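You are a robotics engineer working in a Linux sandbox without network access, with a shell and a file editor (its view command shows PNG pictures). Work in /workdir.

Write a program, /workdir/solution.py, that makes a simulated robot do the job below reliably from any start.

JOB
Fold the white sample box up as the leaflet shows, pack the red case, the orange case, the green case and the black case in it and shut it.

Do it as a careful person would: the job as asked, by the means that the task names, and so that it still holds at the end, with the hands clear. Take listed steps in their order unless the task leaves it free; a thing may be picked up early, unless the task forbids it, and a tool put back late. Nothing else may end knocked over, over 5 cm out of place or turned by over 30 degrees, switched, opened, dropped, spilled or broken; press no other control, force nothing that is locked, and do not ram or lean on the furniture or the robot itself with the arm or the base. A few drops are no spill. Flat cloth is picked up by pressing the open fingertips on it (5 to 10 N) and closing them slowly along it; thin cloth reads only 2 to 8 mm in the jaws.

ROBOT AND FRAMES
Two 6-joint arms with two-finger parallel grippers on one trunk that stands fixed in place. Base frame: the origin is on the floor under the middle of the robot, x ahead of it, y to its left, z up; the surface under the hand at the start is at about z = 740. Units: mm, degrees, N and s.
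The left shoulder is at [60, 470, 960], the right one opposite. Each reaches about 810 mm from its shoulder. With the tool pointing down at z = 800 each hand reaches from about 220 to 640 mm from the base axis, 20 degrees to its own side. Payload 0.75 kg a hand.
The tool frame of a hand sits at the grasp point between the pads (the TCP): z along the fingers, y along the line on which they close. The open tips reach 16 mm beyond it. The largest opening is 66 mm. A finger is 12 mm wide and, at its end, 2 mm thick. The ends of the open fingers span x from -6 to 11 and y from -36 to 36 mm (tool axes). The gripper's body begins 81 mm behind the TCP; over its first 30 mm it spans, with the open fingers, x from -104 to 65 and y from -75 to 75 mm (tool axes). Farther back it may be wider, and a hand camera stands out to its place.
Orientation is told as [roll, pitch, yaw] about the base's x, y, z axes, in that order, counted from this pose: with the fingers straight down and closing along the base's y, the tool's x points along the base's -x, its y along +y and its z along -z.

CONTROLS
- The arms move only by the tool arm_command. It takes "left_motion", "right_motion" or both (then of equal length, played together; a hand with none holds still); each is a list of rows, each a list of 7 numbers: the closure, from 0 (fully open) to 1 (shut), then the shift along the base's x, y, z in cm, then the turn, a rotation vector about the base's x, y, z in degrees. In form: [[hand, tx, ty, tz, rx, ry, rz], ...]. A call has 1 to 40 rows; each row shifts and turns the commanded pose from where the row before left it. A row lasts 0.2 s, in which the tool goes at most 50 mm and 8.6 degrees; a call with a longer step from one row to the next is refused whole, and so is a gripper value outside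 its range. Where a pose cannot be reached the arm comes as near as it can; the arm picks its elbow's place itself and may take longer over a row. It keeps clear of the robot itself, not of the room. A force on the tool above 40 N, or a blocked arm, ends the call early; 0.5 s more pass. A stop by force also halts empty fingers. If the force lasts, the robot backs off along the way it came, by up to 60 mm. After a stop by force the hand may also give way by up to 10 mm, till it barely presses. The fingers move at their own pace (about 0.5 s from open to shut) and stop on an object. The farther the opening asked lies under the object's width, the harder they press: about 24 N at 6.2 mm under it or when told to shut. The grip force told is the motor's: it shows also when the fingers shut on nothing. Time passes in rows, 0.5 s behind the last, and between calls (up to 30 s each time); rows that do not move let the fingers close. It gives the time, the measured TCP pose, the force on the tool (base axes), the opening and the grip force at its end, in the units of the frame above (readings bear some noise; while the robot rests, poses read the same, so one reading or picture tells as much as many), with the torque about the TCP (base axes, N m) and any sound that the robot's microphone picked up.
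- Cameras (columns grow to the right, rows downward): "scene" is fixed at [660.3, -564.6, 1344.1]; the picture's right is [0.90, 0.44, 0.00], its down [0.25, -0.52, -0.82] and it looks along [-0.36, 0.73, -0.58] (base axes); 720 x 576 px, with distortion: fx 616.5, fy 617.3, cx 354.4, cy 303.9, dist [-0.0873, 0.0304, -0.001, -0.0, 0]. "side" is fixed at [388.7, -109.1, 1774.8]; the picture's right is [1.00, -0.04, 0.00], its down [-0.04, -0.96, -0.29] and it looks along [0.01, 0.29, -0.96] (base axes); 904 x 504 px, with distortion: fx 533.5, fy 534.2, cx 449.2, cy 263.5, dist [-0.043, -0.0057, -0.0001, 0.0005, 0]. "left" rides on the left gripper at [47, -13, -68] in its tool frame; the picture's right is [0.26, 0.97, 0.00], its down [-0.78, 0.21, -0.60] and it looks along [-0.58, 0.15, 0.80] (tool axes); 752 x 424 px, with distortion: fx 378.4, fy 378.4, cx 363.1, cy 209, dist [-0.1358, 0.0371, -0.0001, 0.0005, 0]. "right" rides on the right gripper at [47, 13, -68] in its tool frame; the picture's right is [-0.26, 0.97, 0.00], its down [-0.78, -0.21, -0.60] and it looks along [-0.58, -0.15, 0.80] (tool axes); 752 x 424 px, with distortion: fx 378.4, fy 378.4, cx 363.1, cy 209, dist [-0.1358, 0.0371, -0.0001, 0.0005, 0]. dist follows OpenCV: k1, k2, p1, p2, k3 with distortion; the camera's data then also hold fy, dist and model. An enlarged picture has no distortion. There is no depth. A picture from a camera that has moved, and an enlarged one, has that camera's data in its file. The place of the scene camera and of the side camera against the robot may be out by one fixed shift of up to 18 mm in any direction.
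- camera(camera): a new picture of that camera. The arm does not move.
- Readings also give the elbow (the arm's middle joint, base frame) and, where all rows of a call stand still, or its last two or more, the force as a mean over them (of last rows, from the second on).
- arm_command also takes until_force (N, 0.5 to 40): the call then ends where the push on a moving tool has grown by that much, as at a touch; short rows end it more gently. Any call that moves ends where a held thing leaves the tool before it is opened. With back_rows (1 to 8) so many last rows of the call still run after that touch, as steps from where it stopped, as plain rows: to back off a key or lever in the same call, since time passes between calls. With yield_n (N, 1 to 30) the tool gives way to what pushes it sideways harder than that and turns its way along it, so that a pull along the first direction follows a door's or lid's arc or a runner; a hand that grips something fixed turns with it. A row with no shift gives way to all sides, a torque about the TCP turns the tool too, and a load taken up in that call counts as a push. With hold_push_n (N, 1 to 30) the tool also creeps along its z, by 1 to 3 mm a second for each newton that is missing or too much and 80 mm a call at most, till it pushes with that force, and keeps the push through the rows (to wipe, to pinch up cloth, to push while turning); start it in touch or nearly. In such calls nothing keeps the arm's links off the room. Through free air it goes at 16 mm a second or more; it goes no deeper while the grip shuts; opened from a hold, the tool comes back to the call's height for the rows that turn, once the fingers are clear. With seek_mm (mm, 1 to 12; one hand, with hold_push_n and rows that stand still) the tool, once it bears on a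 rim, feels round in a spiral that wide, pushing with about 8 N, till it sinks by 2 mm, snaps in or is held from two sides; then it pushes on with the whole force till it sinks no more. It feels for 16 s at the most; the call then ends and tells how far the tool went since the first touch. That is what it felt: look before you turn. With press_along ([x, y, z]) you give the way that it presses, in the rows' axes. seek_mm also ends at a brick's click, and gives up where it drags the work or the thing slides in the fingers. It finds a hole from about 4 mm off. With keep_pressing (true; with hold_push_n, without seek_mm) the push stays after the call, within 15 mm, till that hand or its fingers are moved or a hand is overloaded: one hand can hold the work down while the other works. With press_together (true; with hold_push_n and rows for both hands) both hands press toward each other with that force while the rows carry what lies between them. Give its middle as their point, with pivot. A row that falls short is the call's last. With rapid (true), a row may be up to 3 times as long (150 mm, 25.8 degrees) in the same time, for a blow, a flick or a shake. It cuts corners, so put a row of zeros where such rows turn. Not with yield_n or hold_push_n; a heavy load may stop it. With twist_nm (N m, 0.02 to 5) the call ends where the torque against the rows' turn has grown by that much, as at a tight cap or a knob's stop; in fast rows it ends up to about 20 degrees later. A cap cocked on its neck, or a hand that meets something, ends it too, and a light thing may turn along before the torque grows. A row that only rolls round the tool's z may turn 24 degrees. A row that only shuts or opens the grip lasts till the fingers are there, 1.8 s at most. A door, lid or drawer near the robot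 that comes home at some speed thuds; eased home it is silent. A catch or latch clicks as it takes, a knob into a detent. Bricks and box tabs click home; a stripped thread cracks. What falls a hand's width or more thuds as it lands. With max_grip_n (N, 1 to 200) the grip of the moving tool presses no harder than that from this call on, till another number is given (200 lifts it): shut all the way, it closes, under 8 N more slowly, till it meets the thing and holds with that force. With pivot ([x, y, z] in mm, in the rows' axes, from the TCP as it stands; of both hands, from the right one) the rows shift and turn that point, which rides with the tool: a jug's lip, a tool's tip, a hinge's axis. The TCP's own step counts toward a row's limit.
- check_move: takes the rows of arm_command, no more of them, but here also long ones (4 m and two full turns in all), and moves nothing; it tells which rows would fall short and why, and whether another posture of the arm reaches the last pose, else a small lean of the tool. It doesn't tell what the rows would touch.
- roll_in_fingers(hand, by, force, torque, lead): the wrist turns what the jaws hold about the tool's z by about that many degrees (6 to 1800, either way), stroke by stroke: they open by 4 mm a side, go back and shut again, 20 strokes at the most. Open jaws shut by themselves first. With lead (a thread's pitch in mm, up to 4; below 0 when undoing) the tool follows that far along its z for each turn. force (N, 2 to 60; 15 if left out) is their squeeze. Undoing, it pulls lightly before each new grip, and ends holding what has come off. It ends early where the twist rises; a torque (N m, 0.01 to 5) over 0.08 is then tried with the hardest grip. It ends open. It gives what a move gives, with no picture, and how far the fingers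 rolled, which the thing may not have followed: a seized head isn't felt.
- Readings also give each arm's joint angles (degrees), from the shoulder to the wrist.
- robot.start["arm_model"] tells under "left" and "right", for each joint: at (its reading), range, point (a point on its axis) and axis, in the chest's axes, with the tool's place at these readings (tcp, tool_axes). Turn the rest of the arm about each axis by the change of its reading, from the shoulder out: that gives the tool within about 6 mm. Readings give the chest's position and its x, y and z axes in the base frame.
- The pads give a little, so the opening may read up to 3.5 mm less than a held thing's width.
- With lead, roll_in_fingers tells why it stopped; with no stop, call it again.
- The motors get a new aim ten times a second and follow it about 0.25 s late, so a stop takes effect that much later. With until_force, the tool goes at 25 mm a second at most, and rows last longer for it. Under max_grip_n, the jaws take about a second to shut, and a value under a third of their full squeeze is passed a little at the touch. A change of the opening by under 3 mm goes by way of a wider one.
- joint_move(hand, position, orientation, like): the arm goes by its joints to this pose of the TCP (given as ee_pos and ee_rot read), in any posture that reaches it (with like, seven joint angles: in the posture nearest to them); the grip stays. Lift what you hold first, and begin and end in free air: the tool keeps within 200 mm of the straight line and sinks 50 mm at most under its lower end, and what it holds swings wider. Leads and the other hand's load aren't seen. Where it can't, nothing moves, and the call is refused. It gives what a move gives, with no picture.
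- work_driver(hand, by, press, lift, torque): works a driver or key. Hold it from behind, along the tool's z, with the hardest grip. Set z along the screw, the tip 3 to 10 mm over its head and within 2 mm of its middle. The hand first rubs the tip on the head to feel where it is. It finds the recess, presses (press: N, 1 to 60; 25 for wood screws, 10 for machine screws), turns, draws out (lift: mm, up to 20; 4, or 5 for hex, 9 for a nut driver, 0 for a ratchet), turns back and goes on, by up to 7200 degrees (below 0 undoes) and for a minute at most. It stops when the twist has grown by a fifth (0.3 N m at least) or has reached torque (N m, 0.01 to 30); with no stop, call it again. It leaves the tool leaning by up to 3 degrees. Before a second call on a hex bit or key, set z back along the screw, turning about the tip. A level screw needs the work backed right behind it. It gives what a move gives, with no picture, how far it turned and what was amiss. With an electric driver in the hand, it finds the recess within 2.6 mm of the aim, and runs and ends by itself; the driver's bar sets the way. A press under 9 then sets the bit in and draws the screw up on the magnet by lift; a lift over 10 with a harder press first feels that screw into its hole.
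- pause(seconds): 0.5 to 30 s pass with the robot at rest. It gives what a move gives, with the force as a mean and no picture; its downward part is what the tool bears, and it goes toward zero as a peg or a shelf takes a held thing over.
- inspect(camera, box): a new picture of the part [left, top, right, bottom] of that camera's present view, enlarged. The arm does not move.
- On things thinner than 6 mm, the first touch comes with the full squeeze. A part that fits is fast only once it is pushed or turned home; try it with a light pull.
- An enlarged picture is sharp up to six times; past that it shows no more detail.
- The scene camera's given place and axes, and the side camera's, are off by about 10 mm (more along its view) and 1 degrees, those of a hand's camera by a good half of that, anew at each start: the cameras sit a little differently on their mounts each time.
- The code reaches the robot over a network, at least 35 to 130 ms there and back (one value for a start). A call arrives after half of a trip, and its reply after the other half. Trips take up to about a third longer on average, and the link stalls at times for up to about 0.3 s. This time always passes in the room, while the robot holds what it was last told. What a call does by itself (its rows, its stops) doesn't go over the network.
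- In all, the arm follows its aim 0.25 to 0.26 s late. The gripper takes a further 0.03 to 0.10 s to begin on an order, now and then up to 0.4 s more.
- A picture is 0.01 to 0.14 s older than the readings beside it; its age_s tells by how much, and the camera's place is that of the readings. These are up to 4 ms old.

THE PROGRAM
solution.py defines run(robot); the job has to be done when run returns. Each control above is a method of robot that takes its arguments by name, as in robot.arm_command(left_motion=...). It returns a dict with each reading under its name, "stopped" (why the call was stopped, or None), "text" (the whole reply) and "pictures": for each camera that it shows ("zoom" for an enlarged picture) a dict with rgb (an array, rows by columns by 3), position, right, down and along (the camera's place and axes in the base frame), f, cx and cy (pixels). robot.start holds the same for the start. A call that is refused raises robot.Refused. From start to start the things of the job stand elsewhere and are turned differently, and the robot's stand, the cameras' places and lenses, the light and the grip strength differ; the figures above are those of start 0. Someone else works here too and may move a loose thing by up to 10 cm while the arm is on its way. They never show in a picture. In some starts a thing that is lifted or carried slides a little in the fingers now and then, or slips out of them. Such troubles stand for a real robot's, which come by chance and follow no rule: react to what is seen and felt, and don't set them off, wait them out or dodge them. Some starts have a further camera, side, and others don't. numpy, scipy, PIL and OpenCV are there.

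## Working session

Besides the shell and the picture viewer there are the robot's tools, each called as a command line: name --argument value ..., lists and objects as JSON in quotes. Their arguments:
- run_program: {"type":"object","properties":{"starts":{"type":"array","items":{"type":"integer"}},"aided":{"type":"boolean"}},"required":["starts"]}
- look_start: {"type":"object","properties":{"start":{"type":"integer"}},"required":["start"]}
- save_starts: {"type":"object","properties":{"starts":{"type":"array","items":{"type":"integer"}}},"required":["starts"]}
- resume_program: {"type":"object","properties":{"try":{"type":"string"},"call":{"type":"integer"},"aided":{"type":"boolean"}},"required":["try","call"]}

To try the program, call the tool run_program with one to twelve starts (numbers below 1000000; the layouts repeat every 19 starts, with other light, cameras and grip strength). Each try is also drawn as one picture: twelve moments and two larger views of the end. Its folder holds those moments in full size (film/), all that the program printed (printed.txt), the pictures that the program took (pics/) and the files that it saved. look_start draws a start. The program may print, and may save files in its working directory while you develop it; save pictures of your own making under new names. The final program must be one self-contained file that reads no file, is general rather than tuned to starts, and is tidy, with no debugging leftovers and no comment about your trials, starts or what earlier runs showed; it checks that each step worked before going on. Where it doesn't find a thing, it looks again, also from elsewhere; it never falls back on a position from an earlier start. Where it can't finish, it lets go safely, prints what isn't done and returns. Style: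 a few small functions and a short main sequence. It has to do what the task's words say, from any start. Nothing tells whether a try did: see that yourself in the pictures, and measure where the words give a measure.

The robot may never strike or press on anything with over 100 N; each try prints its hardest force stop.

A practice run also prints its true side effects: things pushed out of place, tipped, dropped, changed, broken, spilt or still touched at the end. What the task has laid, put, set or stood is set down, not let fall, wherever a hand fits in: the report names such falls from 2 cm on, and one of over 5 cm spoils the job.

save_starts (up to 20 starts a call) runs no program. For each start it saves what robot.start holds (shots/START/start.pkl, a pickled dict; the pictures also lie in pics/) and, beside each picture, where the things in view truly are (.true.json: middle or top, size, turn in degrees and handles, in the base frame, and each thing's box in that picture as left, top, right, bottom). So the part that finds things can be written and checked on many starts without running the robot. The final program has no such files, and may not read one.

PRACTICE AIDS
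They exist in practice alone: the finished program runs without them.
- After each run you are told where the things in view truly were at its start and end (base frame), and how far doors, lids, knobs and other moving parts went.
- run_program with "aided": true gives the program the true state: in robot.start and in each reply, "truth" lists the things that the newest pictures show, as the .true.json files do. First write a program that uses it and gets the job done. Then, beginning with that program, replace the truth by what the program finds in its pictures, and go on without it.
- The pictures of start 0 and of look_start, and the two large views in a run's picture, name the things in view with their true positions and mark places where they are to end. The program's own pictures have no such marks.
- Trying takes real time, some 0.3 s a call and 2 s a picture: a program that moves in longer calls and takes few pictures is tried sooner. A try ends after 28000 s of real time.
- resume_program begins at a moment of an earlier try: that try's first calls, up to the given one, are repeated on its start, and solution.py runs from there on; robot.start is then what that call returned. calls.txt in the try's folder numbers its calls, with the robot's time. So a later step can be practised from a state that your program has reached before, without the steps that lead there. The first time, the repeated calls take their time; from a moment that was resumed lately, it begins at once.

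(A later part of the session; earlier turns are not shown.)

View /workdir/v/m.png

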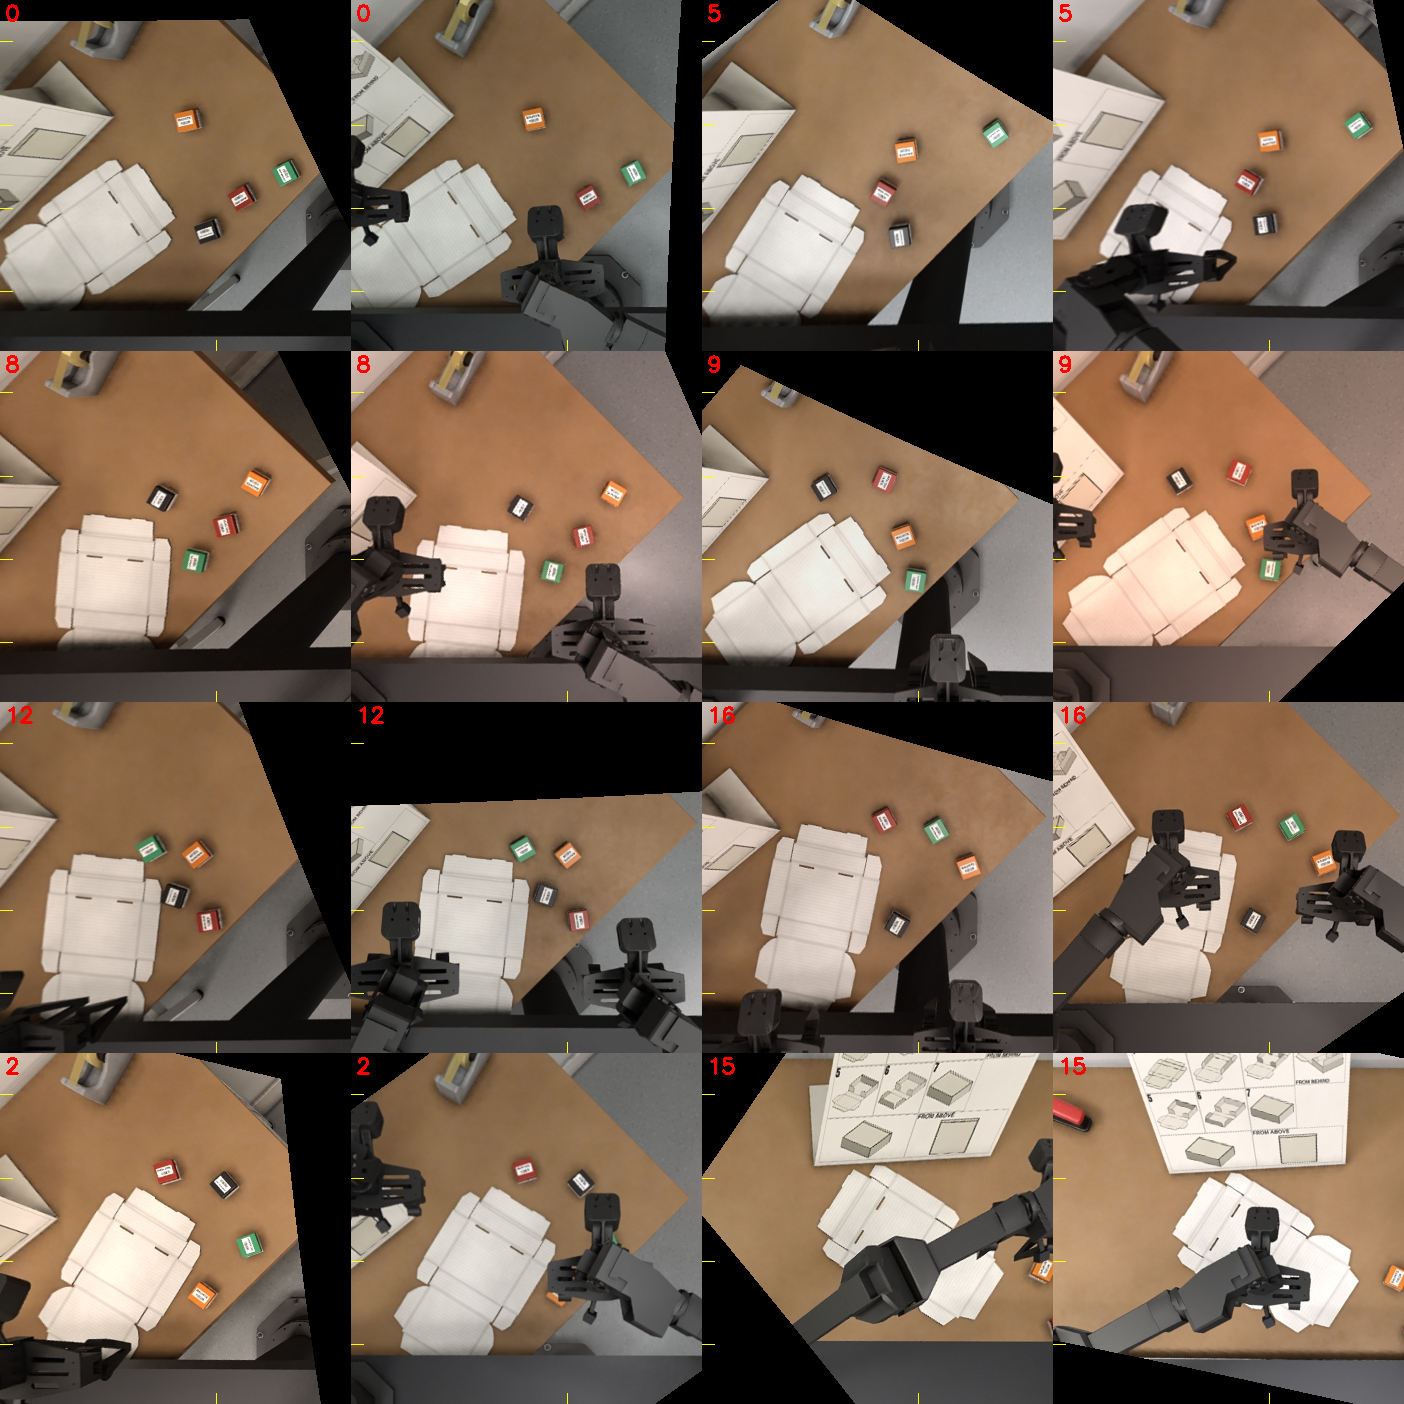

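```bash
cd /workdir && ls && wc -l src/* && cat build.sh && cat src/a_geo.py src/b_arm.py
```

```text
an.py
build.sh
c2.sh
cal13.pkl
cl.sh
dm.sh
e1.py
exp.py
geo.py
last.sh
lg.py
lib.py
mock.py
mont.py
pics
rect.py
runs
shots
solution.py
src
src_bak1
src_bak2
src_bak3
src_bak4
start0
t1.py
t10.py
t2.py
t3.py
t4.py
t5.py
t6.py
t7.py
t8.py
t9.py
top.py
v
   79 src/a_geo.py
  260 src/b_arm.py
  115 src/c_box.py
  366 src/d_see.py
   90 src/dev.py
   26 src/dev0.py
  202 src/e_fold.py
  340 src/f_steps.py
  152 src/g_pack.py
  102 src/h_lid.py
   26 src/kin0.py
  111 src/model0.py
 1869 total
cat src/[a-k]_*.py src/dev.py ${1:-exp.py} > solution.py; python3 -c "import ast;ast.parse(open('solution.py').read())"
import functools
import itertools
import re

import cv2
import numpy as np
from scipy.optimize import linear_sum_assignment

X, Y, Z = np.eye(3)
DOWN = np.diag([-1., 1., -1.])


# ---------------------------------------------------------------- geometry
def turn(vector):
    """Rotation matrix of a rotation vector in degrees."""
    return cv2.Rodrigues(np.radians(np.asarray(vector, float)))[0]


def turn_of(rotation):
    """Rotation vector in degrees of a rotation matrix."""
    return np.degrees(cv2.Rodrigues(np.ascontiguousarray(rotation))[0].ravel())


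def frame(rotation=np.eye(3), origin=(0, 0, 0)):
    out = np.eye(4)
    out[:3, :3], out[:3, 3] = rotation, origin
    return out


def apply(pose, points):
    return np.asarray(points, float) @ pose[:3, :3].T + pose[:3, 3]


def about(point, vector):
    """Rigid turn by a rotation vector about a point."""
    rotation = turn(vector)
    return frame(rotation, point - rotation @ point)


def shifted(pose, shift):
    return frame(pose[:3, :3], pose[:3, 3] + shift)


def gap(a, b):
    """Shift and turn that lead from pose a to pose b."""
    return np.r_[b[:3, 3] - a[:3, 3], turn_of(b[:3, :3] @ a[:3, :3].T)]


def advance(pose, step):
    return frame(turn(step[3:]) @ pose[:3, :3], pose[:3, 3] + step[:3])


def unit(v):
    return v / (np.linalg.norm(v, axis=-1, keepdims=True) + 1e-12)


def wrap(angle):
    return (angle + 180) % 360 - 180


def sin(angle):
    return np.sin(np.radians(angle))


def cos(angle):
    return np.cos(np.radians(angle))


def heading(v):
    return np.degrees(np.arctan2(v[1], v[0]))


def hand_pose(point, along, across):
    """Hand at a point, its fingers pointing along one direction and closing along another."""
    z = unit(np.asarray(along, float))
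    y = unit(across - z * (z @ across))
    return frame(np.array([np.cross(y, z), y, z]).T, point)


# ---------------------------------------------------------------- arms
UPPER, FORE, HAND, KINK = 305.94, 300., 200., 11.31
OPEN = 66.
TABLE = 740.
CLEAR = TABLE + 95                          # fingertips this high pass over every fold of the open box
TIP = frame(origin=(2.7, 0, 16.5))          # middle of the fingertips' edges in the tool frame
LOW = np.array([-170, -95, 22, -168, 8, -168])
HIGH = np.array([170, 66, 170, 168, 121, 168])
SOFTNESS = np.array([.5, .17, .19, 1.5, .7, 1.5])      # degrees per N m
BEAM = np.array([(-200, -600, 870), (200, 600, 912)])  # corners of the trunk's cross-beam
HULL = np.array([point for block in (                   # points on fingers, rail, motor, camera and wrist
    [(-14, 12), (-25, 25), (-60, -40)], [(-25, 20), (-75, 75), (-127, -85)], [(-107, -25), (-32, 32), (-160, -97)],
    [(25, 68), (-35, 35), (-115, -72)], [(-35, 35), (-35, 35), (-240, -127)])
    for point in itertools.product(*(np.linspace(*span, 4) for span in block))])
ARM_SIGMA = np.r_[.7, 1, 1, 2.5, 2.5, 2.5, .1, .2, 3, 3, 3, 7, 7, 12, .6, .6, .6]


def links(shoulder, q):
    """Joint points, joint axes and tool pose of an arm at joint angles q."""
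    waist = turn(Z * q[0])
    fore = waist @ turn(Y * (q[1] + q[2]))
    rolled = fore @ turn(Z * q[3])
    tool = rolled @ turn(Y * q[4]) @ turn(Z * q[5])
    elbow = shoulder + UPPER * waist @ [sin(q[1] + KINK), 0, cos(q[1] + KINK)]
    wrist = elbow + FORE * fore[:, 2]
    points = np.array([shoulder, shoulder, elbow, wrist, wrist, wrist])
    axes = np.array([Z, waist[:, 1], waist[:, 1], fore[:, 2], rolled[:, 1], tool[:, 2]])
    return points, axes, frame(tool, wrist + HAND * tool[:, 2])


def solve_joints(shoulder, tool):
    """Joint angles for a tool pose; beyond its reach the arm comes out straight."""
    w = tool[:3, 3] - HAND * tool[:3, 2] - shoulder
    d = np.clip(np.linalg.norm(w), 50, UPPER + FORE - .01)
    slope = heading([w[2], np.hypot(w[0], w[1])])
    upper = slope - np.degrees(np.arccos((UPPER ** 2 + d * d - FORE ** 2) / (2 * UPPER * d)))
    fore = slope + np.degrees(np.arccos((FORE ** 2 + d * d - UPPER ** 2) / (2 * FORE * d)))
    m = (turn(Z * heading(w)) @ turn(Y * fore)).T @ tool[:3, :3]
    return np.array([heading(w), upper - KINK, fore - upper + KINK, heading(m[:, 2]),
                     np.degrees(np.arccos(np.clip(m[2, 2], -1, 1))), heading([-m[2, 0], m[2, 1]])])


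def weight_torques(q):
    """Rough torque of the arm's own weight about each joint."""
    points, axes, tool = links(np.zeros(3), q)
    masses = np.array([points[2], points[3], apply(tool, [-15, 0, -110])])
    carried = np.array([[0, 0, 0], [.9, .5, .8], [0, .5, .8], [0, 0, .8], [0, 0, .8], [0, 0, .8]])
    lever = carried @ masses - carried.sum(1)[:, None] * points
    return np.einsum('ij,ij->i', axes, np.cross(lever, -Z)) / 100


def giving(shoulder, q, force):
    """How far each joint gives way when the fingertips push with this force."""
    points, axes, tool = links(shoulder, q)
    return SOFTNESS * (np.cross(axes, apply(tool, TIP[:3, 3]) - points) @ force) / 1000


class Failed(Exception):
    """A step of the job did not work."""


class Arm:
    """One arm: its calibrated fingertip pose, and moves that allow for sag and friction."""

    def __init__(self, robot, side, errors):
        self.robot, self.side, self.errors = robot, side, errors
        self.sign = 1 if side == 'left' else -1
        self.shoulder = np.array([60., 470. * self.sign, 960.])
        self.servo = np.array([[0, 0, .25, 0], [0, .2, .4, .1], [0, .15, .3, .08],
                               [0, .9, .35, 0], [0, .25, .35, 0], [0, .8, .35, 0]])
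        self.servo_cov = np.array([np.diag([.3, g, .15, h]) ** 2 for g, h in
                                   [(0, 0), (.07, .03), (.1, .04), (.4, .1), (.3, .1), (.8, .1)]])
        self.read(robot.start)
        self.mount = np.linalg.inv(self.reading) @ camera_pose(robot.start['pictures'][side])
        self.way, self.grip = np.zeros(6), OPEN
        self.resync()

    def read(self, reply):
        roll, pitch, yaw = reply[self.side + '_ee_rot']
        rotation = turn(Z * yaw) @ turn(Y * pitch) @ turn(X * roll) @ DOWN
        self.reading = frame(rotation, reply[self.side + '_ee_pos'])
        self.q = solve_joints(self.shoulder, self.reading)
        self.width = reply[self.side + '_gripper_width']
        self.squeeze = reply[self.side + '_gripper_force']
        self.force = np.array(reply[self.side + '_contact_force'])

    def resync(self):
        """Take the arm's aim to be the one that would hold it where it is."""
        self.way, self.goal, self.push = np.zeros(6), self.q, np.zeros(3)
        self.aim = links(self.shoulder, self.q - self.lag(self.q, self.way))[2]

    def true_tool(self, q, errors=None):
        e = self.errors if errors is None else errors
        bent = q + e[:6] + np.r_[0, e[6:8], 0, 0, 0] * weight_torques(q)
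        return shifted(links(self.shoulder, bent)[2], e[8:11])

    def true_mount(self, errors=None):
        e = self.errors if errors is None else errors
        return self.mount @ frame(turn(e[14:17]), e[11:14])

    @property
    def tip(self):
        return self.true_tool(self.q) @ TIP

    def joints_for(self, tip):
        e = self.errors
        q = solve_joints(self.shoulder, shifted(tip @ np.linalg.inv(TIP), -e[8:11])) - e[:6]
        return q - np.r_[0, e[6:8], 0, 0, 0] * weight_torques(q)

    def slack(self, tip):
        """How far in degrees the joints stay from their limits at this fingertip pose."""
        q = self.joints_for(tip)
        return min((q - LOW).min(), (HIGH - q).min())

    def ease(self, tips):
        """How well these fingertip poses keep off the joints' limits, full stretch, the trunk and the table.
        Below zero they do not."""
        def margins(tip):
            hull, wrist = apply(tip, HULL), apply(tip, -Z * (HAND + TIP[2, 3]))
            return self.slack(tip), (598 - np.linalg.norm(wrist - self.shoulder)) / 4, \
                np.linalg.norm(hull - np.clip(hull, *BEAM), axis=1).min() / 3 - 5, (hull[:, 2].min() - TABLE - 8) / 2

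        return np.min([margins(tip) for tip in tips])

    def viewing(self, pose, point, distance):
        """The pose, shifted so that the hand's camera sees a point from this far, just beyond the fingertips."""
        camera = pose @ np.linalg.inv(TIP) @ self.true_mount()
        pose = shifted(pose, point - camera[:3, 3] - distance * unit(camera[:3, 2] - .25 * camera[:3, 1]))
        return shifted(pose, Z * max(CLEAR - pose[2, 3], 0))

    def lag_terms(self, q, way):
        load = weight_torques(q)
        return np.c_[np.ones(6), load, -way, -way * abs(load)]

    def lag(self, q, way):
        """How far each joint stays off its aim after moving the given way."""
        return (self.lag_terms(q, way) * self.servo).sum(1)

    def learn(self, moved):
        seen = wrap(self.q - solve_joints(self.shoulder, self.aim)) - self.lag(self.q, self.way)
        for j, h in enumerate(self.lag_terms(self.q, self.way)):
            if moved[j] and abs(seen[j]) < 2.5:
                cov = self.servo_cov[j] + np.diag([.08, 0, .03, 0]) ** 2
                gain = cov @ h / (h @ cov @ h + .15 ** 2)
                self.servo[j] += gain * seen[j]
                self.servo_cov[j] = cov - np.outer(gain, h @ cov)

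    def rows_for(self, path, grips, pushes):
        """Command rows that carry the joints along a path, and the point of the path that each row aims at."""
        rows, aims, last = [], [], self.goal.copy()
        for k, (q, grip, push) in enumerate(zip(path, grips, pushes)):
            moving = abs(q - last) > .12
            self.way = np.where(moving, np.sign(q - last), self.way)
            last, give = np.where(moving, q, last), giving(self.shoulder, q, push)
            self.way[1:3] = np.where(abs(give) > .15, np.sign(give), self.way)[1:3]
            rows += self.rows_to(q - self.lag(q, self.way) + give, grip)
            aims += [k] * (len(rows) - len(aims))
        self.goal, self.push = path[-1], pushes[-1]
        return rows, aims

    def rows_to(self, joints, grip):
        aim = links(self.shoulder, joints)[2]
        step, self.aim = gap(self.aim, aim), aim
        self.grip = grip
        count = int(max(np.linalg.norm(step[:3]) / 49, np.linalg.norm(step[3:]) / 8.4)) + 1
        row = np.r_[np.clip(1 - grip / OPEN, 0, 1), step[:3] / 10 / count, step[3:] / count]
        return [row.tolist()] * count

    def send(self, rows, **options):
        """Play the rows; gives the row at which something left the fingers, if it did."""
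        for first in range(0, len(rows), 40):
            self.reply = self.robot.arm_command(**{self.side + '_motion': rows[first:first + 40]}, **options)
            self.read(self.reply)
            stop = self.reply['stopped']
            if stop:
                self.resync()
                if 'left the tool' not in stop:
                    raise Failed(f'the {self.side} arm was {stop}')
                row = re.search(r'row (\d+)', stop)
                return first + int(row[1]) - 1 if row else min(first + 40, len(rows)) - 1

    def follow(self, tips, grip=None, speed=100., push=(0, 0, 0), free=True, **options):
        """Lead the fingertips through poses along straight lines, at about this many mm a second."""
        widths = np.broadcast_to(self.grip if grip is None else grip, len(tips))
        path, grips, pushes, force = [], [], [], self.push
        pose, width = self.true_tool(self.goal) @ TIP, self.grip if np.ndim(grip) else widths[0]
        for tip, end_width, end_force in zip(tips, widths, np.broadcast_to(push, (len(tips), 3))):
            step = gap(pose, tip)
            count = int(np.ceil(max(np.linalg.norm(step[:3]), 4 * np.linalg.norm(step[3:]), .1,
                                    np.linalg.norm(end_force - force), abs(end_width - width)) / (speed * .2)))
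            for share in np.arange(1, count + 1) / count:
                path.append(self.joints_for(advance(pose, step * share)))
                grips.append(width + (end_width - width) * share)
                pushes.append(force + (end_force - force) * share)
            pose, width, force = tip, end_width, end_force
        self.run(path, grips, pushes, free and not np.any(pushes), **options)

    def run(self, path, grips, pushes, free, **options):
        if (np.array(path) < LOW - 4).any() or (np.array(path) > HIGH + 4).any():
            raise Failed(f'the {self.side} arm cannot reach that far')
        before = self.q
        rows, aims = self.rows_for(path, grips, pushes)
        row = self.send(rows, **options)
        if row is not None:
            rest = max(aims[row], 1) if len(path) > 1 else 0
            self.run(path[rest:], grips[rest:], pushes[rest:], False, **options)
        elif free:
            recent = path[-1] - ([before] + path)[max(len(path) - 4, 0)]
            self.learn((recent * self.way > .4) & ((self.q - before) * self.way > .3))

    def swing(self, tip, grip=None, clear=CLEAR):
        """Go to a pose through free air: up over the box, across with all joints turning evenly, and down."""
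        def above(pose):
            return self.joints_for(shifted(pose, Z * max(clear - pose[2, 3], 0) * far))

        here = self.true_tool(self.goal) @ TIP
        far = np.linalg.norm(gap(here, tip) * [1, 1, 0, 1, 1, 1]) > 22
        stops, path, grips = [self.goal, above(here), above(tip), self.joints_for(tip)], [], []
        for leg, (start, end) in enumerate(zip(stops, stops[1:])):
            travel = gap(links(self.shoulder, start)[2], links(self.shoulder, end)[2])
            count = np.ceil(max(np.linalg.norm(travel[:3]) / 36, abs(end - start).max() / 10,
                                np.linalg.norm(travel[3:]) / 7.2, .1 * (leg == 1)) - .01)
            for share in np.arange(1, count + 1) / count:
                q = start + (end - start) * share
                pose = self.true_tool(q) @ TIP
                path.append(above(pose) if leg == 1 and pose[2, 3] < clear - 3 else q)
                grips.append(self.grip if grip is None or leg == 0 else grip)
        self.run(path, grips, np.zeros((len(path), 3)), True)

    def settle(self, tip, within=1.2, tries=4):
        """Correct what friction left over until the fingertips are at the pose."""
        goal = self.joints_for(tip)
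        for _ in range(tries):
            left = gap(self.tip, tip)
            if np.linalg.norm(left[:3]) < within and np.linalg.norm(left[3:]) < 1.5:
                break
            short, aim = goal - self.q, solve_joints(self.shoulder, self.aim)
            moving = abs(short) > [.06, .07, .07, .2, .15, .4]
            way = np.where(moving, np.sign(short), self.way)
            reverse = self.lag(goal, self.way) - self.lag(goal, way)
            self.way, before = way, self.q
            self.send(self.rows_to(aim + short * moving + .8 * reverse, self.grip))
            self.learn((self.q - before) * way > .3)
        self.goal = goal if abs(goal - self.q).max() < .5 else self.q

    def go(self, tip, grip=None, speed=120., within=1.2):
        self.follow([tip], grip, speed)
        self.settle(tip, within)

    def retreat(self):
        """Open the fingers where they are and rise."""
        self.follow([self.tip], min(self.width + 16, OPEN), free=False)
        self.follow([shifted(self.tip, Z * max(CLEAR - self.tip[2, 3], 5))], free=False)

    def park(self):
        pose = hand_pose((320, 420 * self.sign, 950), -Z, Y)
        if np.linalg.norm(gap(self.tip, pose)) > 30:
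            self.swing(pose, OPEN)
```

```bash
cd /workdir && cat src/c_box.py src/e_fold.py
```

```text
# ---------------------------------------------------------------- the box: panels of the flat blank, in mm
# The box frame sits in the middle of the bottom: x across, y toward the lid, z up.
HALF = 1.5                                  # half the card's thickness


def mirror(points):
    return [(-x, y) for x, y in points][::-1]


def both(points):
    return points + mirror(points)


SIDE = [(86.5, -66), (129.3, -66), (129.3, 66), (86.5, 66)]
FRONT_EAR = [(90, -65.7), (90, -120.9), (117.3, -120.9), (127.1, -101.5), (127.1, -65.7)]
BACK_EAR = [(127.1, 65.7), (127.1, 97), (117.3, 116.6), (90, 116.6), (90, 65.7)]
WING = [(81.8, 119.3), (88.5, 120.6), (95.5, 125.3), (102, 132), (110, 144.5), (116.4, 157.2), (116.4, 220.3),
        (81.8, 233.8)]
PANELS = {  # name: parent, point on the crease, axis of the crease, outline
    'bottom': (None, (0, 0), (0, 0), both([(86.5, -69), (86.5, 69)])),
    'side+': ('bottom', (86.5, 0), (0, -1), SIDE),
    'side-': ('bottom', (-86.5, 0), (0, 1), mirror(SIDE)),
    'front ear+': ('side+', (108, -65.7), (-1, 0), FRONT_EAR),
    'front ear-': ('side-', (-108, -65.7), (-1, 0), mirror(FRONT_EAR)),
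    'back ear+': ('side+', (108, 65.7), (1, 0), BACK_EAR),
    'back ear-': ('side-', (-108, 65.7), (1, 0), mirror(BACK_EAR)),
    'front': ('bottom', (0, -69), (-1, 0), both([(87.7, -112.5), (87.7, -69)])),
    'rim': ('front', (0, -112.1), (-1, 0), both([(83, -118.8), (83.3, -112.1)])),
    'inner': ('rim', (0, -118.8), (-1, 0), both([(80.4, -159.2), (83, -118.8)])),
    'back': ('bottom', (0, 69), (1, 0), both([(86, 69), (86, 112.3)])),
    'lid': ('back', (0, 112.1), (1, 0), both([(82, 112.1), (82, 240)])),
    'wing+': ('lid', (81.8, 186), (0, -1), WING),
    'wing-': ('lid', (-81.8, 186), (0, 1), mirror(WING)),
    'flap': ('lid', (0, 239.8), (1, 0), both([(77, 239.8), (64.7, 275.3)])),
}
NAMES = list(PANELS)
CUT_EDGES = {
    'side+': SIDE, 'front ear+': FRONT_EAR, 'back ear+': BACK_EAR, 'wing+': WING,
    'front': [(87.7, -112.5), (87.7, -74)],
    'inner': [(0, -159.2), (30, -159.2), (32, -162.3), (63, -162.3), (65, -159.2), (80.4, -159.2), (83, -119)],
    'back': [(86, 69), (86, 112.3)],
    'flap': [(77, 240.5), (64.7, 275.3), (0, 275.3)],
    'bottom': [(29, -64.7), (29, -59.4), (66, -59.4), (66, -64.7), (29, -64.7)],
}


def points_along(line, spacing):
    """Evenly spaced points on a polyline, each with the line's direction."""
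    out = []
    for a, b in zip(np.array(line[:-1], float), np.array(line[1:], float)):
        count = int(round((np.linalg.norm(b - a) - 1.5) / spacing))
        out += [np.r_[a + (b - a) * (k + .5) / count, unit(b - a)] for k in range(count)]
    return out


def ancestry(name):
    return [] if name == 'bottom' else ancestry(PANELS[name][0]) + [name]


EDGES = np.array([np.r_[NAMES.index(panel), point] for name, line in CUT_EDGES.items()
                  for panel, cut in ((name, line), (name.replace('+', '-'), mirror(line)))
                  for point in points_along(cut, 3.)])
CARRIED_BY = np.array([[crease in ancestry(name) for crease in NAMES[1:]] for name in NAMES])


def crease(name):
    """Point on a panel's crease and the crease's axis, in the flat blank."""
    return np.r_[PANELS[name][1], 0.], np.r_[PANELS[name][2], 0.]


def panel_frames(pose, angles):
    frames = [pose]
    for name, angle in zip(NAMES[1:], angles):
        point, axis = crease(name)
        frames.append(frames[NAMES.index(PANELS[name][0])] @ about(point, axis * angle))
    return np.array(frames)


def hidden(frames, eye, points, owners):
    """Which points some other panel hides from the eye."""
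    out = np.zeros(len(points), bool)
    for k, name in enumerate(NAMES):
        back = np.linalg.inv(frames[k])
        e, p, outline = apply(back, eye), apply(back, points), np.array(PANELS[name][3])
        face = np.sign(e[2]) * HALF
        share = (e[2] - face) / (e[2] - p[:, 2] + 1e-9)
        offset = (e[:2] + share[:, None] * (p[:, :2] - e[:2]))[:, None] - outline
        side = unit(np.roll(outline, -1, 0) - outline)
        inside = (offset[..., 1] * side[:, 0] - offset[..., 0] * side[:, 1]).min(1) > -1
        out |= inside & (share > 0) & ((p[:, 2] - face) * np.sign(e[2]) < -.7) & (owners != k)
    return out


def box_edges(frames, camera):
    """Visible points on the cut edges: panel, place, direction along the edge, direction off the card."""
    k, eye = EDGES[:, 0].astype(int), camera[:3, 3]
    face = HALF * np.sign(np.einsum('ij,ij->i', eye - frames[:, :3, 3], frames[:, :3, 2]))[k]
    points = np.einsum('nij,nj->ni', frames[k, :3, :3], np.c_[EDGES[:, 1:3], face]) + frames[k, :3, 3]
    along = np.einsum('nij,nj->ni', frames[k, :3, :2], EDGES[:, 3:5])
    outward = np.cross(along, frames[k, :3, 2])
    seen = ~hidden(frames, eye, points, k) & ((points - eye) @ camera[:3, 2] > 20)
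    return k[seen], points[seen], along[seen], outward[seen]


def finger_edges(width):
    """Points on the fingers' outlines in the tool frame: place, direction along, direction into the finger."""
    near, far = np.array([7.7, .6, 16.5]), np.array([-2.3, 0, 16.5])
    lines = [([far, near - .6 * Y], 1., -Z + .3 * Y), ([near, near + [7.6, 18.8, -40]], 2., -X - Y),
             ([far, far + [-14.8, 4, -40]], 2., X + Y)]
    out = np.array([np.r_[p, inward] for line, spacing, inward in lines for p in points_along(line, spacing)])
    out[:, 1] += width / 2
    out = np.r_[out, out * np.tile([1, -1, 1], 3)]
    return out[:, :3], out[:, 3:6], out[:, 6:]


# ---------------------------------------------------------------- folding
# A stance is the way round (1 or -1) that a hand stands on a crease.
# A path is a list of stages; a stage is a speed and a list of (fingertip pose, opening, downward push).
INNER, MIDDLE, OUTER = -1, 0, 1


def hinge(frames, name):
    """Frame on a panel's crease: x along it, y toward the panel when flat, z up from its parent."""
    point, axis = crease(name)
    return frames[NAMES.index(PANELS[name][0])] @ frame(np.array([axis, np.cross(Z, axis), Z]).T, point)


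def jaws(place, stance, finger, y, z, roll, width, push=0., order=None, shove=0.):
    """Waypoint with one fingertip at (y, z) of a hinge frame; a positive roll raises the outer finger."""
    rotation = turn(X * roll) @ hand_pose(Z, -Z, Y * stance)[:3, :3]
    middle = np.array([0, y, z]) - finger * width / 2 * np.array([0, cos(roll), sin(roll)])
    return place @ frame(rotation, middle), width if order is None else order, -push * Z - shove * place[:3, 1]


def perform(arm, path):
    for speed, points in path:
        poses, widths, pushes = zip(*points)
        if speed:
            arm.follow(poses, widths, speed, pushes, free=speed >= 100)
        else:
            arm.swing(poses[0], widths[0])


def opening(length, inside, roll, angle):
    """Opening at which the outer finger touches a flap while the inner one stands this far inside its crease."""
    lead = angle - roll
    at_edge = length * cos(lead) + inside * cos(roll) + HALF * sin(lead) - .1 * (length * sin(lead) - inside * sin(roll))
    at_tip = (HALF + inside * sin(angle) + HALF * cos(angle)) / sin(max(lead, 60))
    return max(at_edge, at_tip) if lead > 70 else at_edge


def stroke_steps(length, rest, inside, goal):
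    """Angle of the flap, roll of the hand and opening in a stroke. The flap's edge sticks to the pad until it is
    steep enough to slide up it."""
    height, steps = max(length * sin(rest) - HALF * cos(rest) - HALF, 0), []
    for roll in np.arange(0, 41 if rest < 8 else 49, 4):
        lead = np.degrees(np.arcsin(min((height + inside * sin(roll)) / length, sin(72))))
        steps.append((roll + lead, roll))
    if lead > 58:
        steps += [(angle, min(roll, 150 - .7 * angle)) for angle in np.arange(roll + lead + 6, 95 + 2 * inside, 6)]
    return [(angle, roll, opening(length, inside, roll, angle)) for angle, roll in steps if angle <= goal]


def between(place, stance, inner, outer, push=0., load=0.):
    """Waypoint with the two fingertips at these (y, z) of a hinge frame."""
    span = np.subtract(outer, inner)
    width = min(np.linalg.norm(span), OPEN)
    return jaws(place, stance, INNER, *inner, heading(span), width, push, max(width - load, 0))


def let_go(arm, place, stance, inside, roll, by):
    """Open the fingers round the inner one, so that the flap springs back without dragging the box, and rise."""
    def at(width, z=HALF, push=0., order=None):
        return jaws(place, stance, INNER, -inside, z, roll, min(width, OPEN), push, order)

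    widths = np.linspace(arm.width, min(arm.width + by, OPEN), int(by / 5) + 2)
    perform(arm, [(90, [at(widths[0], push=8, order=arm.grip)] + [at(width, push=8) for width in widths[1:]] +
                   [at(widths[-1], 6), jaws(place, stance, INNER, -inside, 60, min(roll, 20), OPEN)])])


def inner_finger(arm, place):
    """Where the inner fingertip stands in a hinge frame."""
    tip = np.linalg.inv(place) @ arm.tip
    return tip[:3, 3] - tip[:3, 1] * np.sign(tip[1, 1]) * arm.width / 2


def bite(angle, roll, flat):
    """How far under the flap's width the opening must be asked to bend it without lifting the hand."""
    if flat:
        return np.interp(roll, [0, 45], [4.6, 3.2])
    return max(np.interp(angle - roll, [8, 20, 45], [4, 2.4, 1.6]), np.interp(angle, [90, 105], [0, 3.2]))


def stroke(arm, place, stance, length, rest, goal, hold, bias):
    """One finger holds the card down inside a crease while the other takes the flap by its edge and folds it over."""
    def at(roll, width, order=None, z=HALF, force=None, out=0., shove=0.):
        return jaws(place, stance, INNER, out - inside, z, roll, width, push if force is None else force, order, shove)

    flat, push = rest < 8, np.interp(rest, [8, 20, 40], [21, 18, 15])
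    inside = min(OPEN - 5 - length * cos(rest) - HALF * sin(rest), length - 3)
    width = stroke_steps(length, rest, inside, goal)[0][2]
    first, start = np.interp(rest, [2, 6, 15], [bias - 170 / width, -120 / width, -.5]), min(width + 10, OPEN)
    perform(arm, [(0, [at(first, OPEN, z=65, force=0, out=5 * (not flat))]),
                  (100, [at(first, OPEN, z=28, force=0, out=5 * (not flat)), at(first, start, z=9, force=0)])])
    arm.settle(at(first, start, z=9)[0], 3., 1)
    perform(arm, [(50, [at(first, start, z=1, force=0), at(first, start, force=15)])])
    log('  land', inner_finger(arm, place), 'in %.1f' % inside, arm.force.round())  #D
    place = place @ frame(origin=Z * np.clip(inner_finger(arm, place)[2] - HALF, -3, 3))
    if rest < 42:
        under = bite(rest, 0, flat)
        for _ in range(4):
            order = (arm.width if arm.squeeze > 2 else min(width + 1.5 * (not flat), arm.grip + under - 3.5)) - under
            perform(arm, [(90, [at(first, order + under, order)])])
            if arm.squeeze > 2 * under:
                break
        inside -= np.clip(width - arm.width + .5, -3, 6)
        place = place @ frame(origin=Y * (inner_finger(arm, place)[1] + inside))
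        log('  held inside %.1f w %.1f sq %.0f' % (inside, arm.width, arm.squeeze))  #D
    steps = stroke_steps(length, rest, inside, goal)
    spare = arm.width - steps[0][2] if rest < 42 else 0
    for part in (steps[:5], steps[4:8], steps[7:]) if rest < 30 else [steps]:
        spare = arm.width - part[0][2] if flat else spare
        points = [at(roll, w + spare, min(w + spare - bite(angle, roll, flat), arm.grip), shove=2) for angle, roll, w in part[1:]]
        perform(arm, [(np.interp(rest, [8, 35], [28, 55]), points)])
        angle, roll, _ = part[-1]
        log('  part %.0f' % angle, inner_finger(arm, place), 'w %.1f/%.1f sq %.0f' % (arm.width, part[-1][2], arm.squeeze))  #D
        if flat and arm.width < arm.grip + .5:
            break
    if hold and angle > goal - 25:
        arm.robot.pause(seconds=hold)
    let_go(arm, place, stance, inside, roll, np.interp(angle, [40, 90, 140], [8, 20, 45]))


def sweep(arm, place, stance, length, rest, goal, hold):
    """Fold a flap that already stands right over, the outer fingertip circling the crease."""
    inner = (-min(length + 4, OPEN - 3 - length * (cos(rest) - .1)), HALF)

    def at(angle, push=14.):
        radius, off = np.interp(angle, [rest, 100, 180], [12, 26, 28]), np.interp(angle, [rest, 100], [12, 2])
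        return between(place, stance, inner, radius * np.array([cos(angle), sin(angle)]) +
                       off * np.array([sin(angle), -cos(angle)]), push)

    def open_at(z, push=0., wide=0.):
        return jaws(place, stance, INNER, inner[0] + wide, z, 1, OPEN, push)

    perform(arm, [(0, [open_at(75, wide=9)]), (100, [open_at(28, wide=9), open_at(9, wide=1)]), (40, [open_at(1), open_at(1, 13)]),
                  (55, [at(angle) for angle in np.linspace(rest + 10, goal, 14)])])
    log('  sweep', inner_finger(arm, place), arm.width, arm.squeeze, 'd %.0f' % inner[0])  #D
    arm.robot.pause(seconds=hold)
    perform(arm, [(90, [at(angle, 9) for angle in np.linspace(goal, 85, 8)] + [jaws(place, stance, INNER, inner[0], 5, 15, OPEN)]),
                  (100, [jaws(place, stance, INNER, inner[0], 70, 10, OPEN)])])


def ray(angle, length):
    return length * np.array([cos(angle), sin(angle)])


def lift_path(place, stance, bearing, front, rim):
    """Shut fingers slide under the raised edge of the inner wall and push the front wall up against the ears."""
    def at(y, z, push=0., shove=0.):
        pose, *_ = jaws(place @ frame(turn(-Z * bearing), (15, y, z)), stance, MIDDLE, 0, 0, -36, 0)
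        return pose, 0., -push * Z - shove * place[:3, 1]

    edge = (ray(front, 43) + ray(front + rim, 47))[0]
    start = max(edge, 43 * cos(front)) + 24
    under = [at(start, 1, 7), at(edge - 12, 1, 7), at(56, 9), at(42, 15)] if front < 15 else []
    return [at(start, 75), at(start, 11)] + under + [at(*ray(angle, 32), shove=4) for angle in range(30, 111, 10) if angle > front - 15]


def roll_path(place, stance, lean, spare=0.):
    """The inner finger leads the inner wall over the ears and turns it down, while the outer finger comes down behind
    the front wall and backs it. The hand leans along the wall."""
    def at(y, z, roll, width, order=None, push=0.):
        pose, *rest = jaws(place @ frame(origin=X * 35), stance, INNER, y, z, roll, width, push, order)
        return pose @ frame(turn(Y * lean * stance), -Z * 5 * sin(lean)), *rest

    return [at(66, 95, -30, 3), at(58, 52, -30, 3), at(35, 56, -30, 3), at(5, 60, -30, 3), at(-14, 60, -30, 12),
            at(-20, 58, -25, 42 + spare), at(-22, 53, -28, 40 + spare), at(-30, 51, -30, 34 + spare), at(-31, 40, -20, 32 + spare),
            at(-27, 28, -10, 28 + spare), at(-19, 20, 0, 21 + spare / 2), at(-8, 15, 0, 10, 0), at(-8, 11, 0, 10, 0, 13)]


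def pin_path(place, stance, bearing, lean):
    """Shut fingers come down on the bottom and hold it, leaning back over the lid."""
    spot = place @ frame(turn(Z * bearing), (5, -106, 0))
    return [jaws(spot, stance, MIDDLE, 0, z, lean, 10, push) for z, push in ((75, 0), (11, 0), (2, 0), (3, 17))]


def hold_path(place, stance, lean, front, slope):
    """One finger stands on the bottom, and the other presses the front wall against the ears."""
    def at(roll, width, z=HALF, push=16., order=None):
        pose, *rest = jaws(place @ frame(origin=X * -38), stance, INNER, -inside, z, roll, width, push, order)
        return pose @ frame(turn(-Y * lean * stance), -Z * 5 * sin(lean)), *rest

    inside = min(OPEN - 9 - 44 * cos(front) - max(47 * cos(slope), 0), 35)
    steps = [(roll, opening(45, inside, roll, angle)) for angle, roll in np.linspace((front, 0), (92, 36), 7)]
    return [at(0, OPEN, 100, 0), at(0, OPEN, 10, 0), at(1, OPEN, 1, 0), at(1, OPEN)] + \
        [at(roll, min(width, OPEN), order=min(width - 3, OPEN)) for roll, width in steps]


def ear_path(box, name, rest, stance, goal=126.):
    """One finger stands on the bottom inside a corner while the other sweeps the ear round toward it."""
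    corner = np.sign(PANELS[name][1])
    stand = np.array([22., 32.])

    def at(angle, z=HALF, push=14., wide=0.):
        reach, off = np.interp(angle, [-8, 130], [15, 37]), np.interp(angle, [-8, 130], [21, 2])
        sweep = reach * np.array([sin(angle), -cos(angle)]) - off * np.array([cos(angle), sin(angle)])
        a, b = ((np.array([86.5, 65.7]) - p) * corner for p in (stand, sweep))
        place = box @ frame(turn(Z * (heading(b - a) - 90)), np.r_[a, 0])
        return jaws(place, stance, INNER, wide, z, 5, min(np.linalg.norm(b - a) + wide, OPEN), push)

    start, back = min(rest - 3, 50), np.linspace(goal, 45, 10)
    return [(0, [at(start, 70, 0, 13)]), (100, [at(start, 22, 0, 13), at(start, 8, 0, 2)]), (50, [at(start, 1, 0), at(start)]),
            (80, [at(angle) for angle in np.linspace(start, goal, 16)]),
            (110, [at(angle) for angle in back] + [at(45, 5, 0), at(45, 70, 0)])]
```

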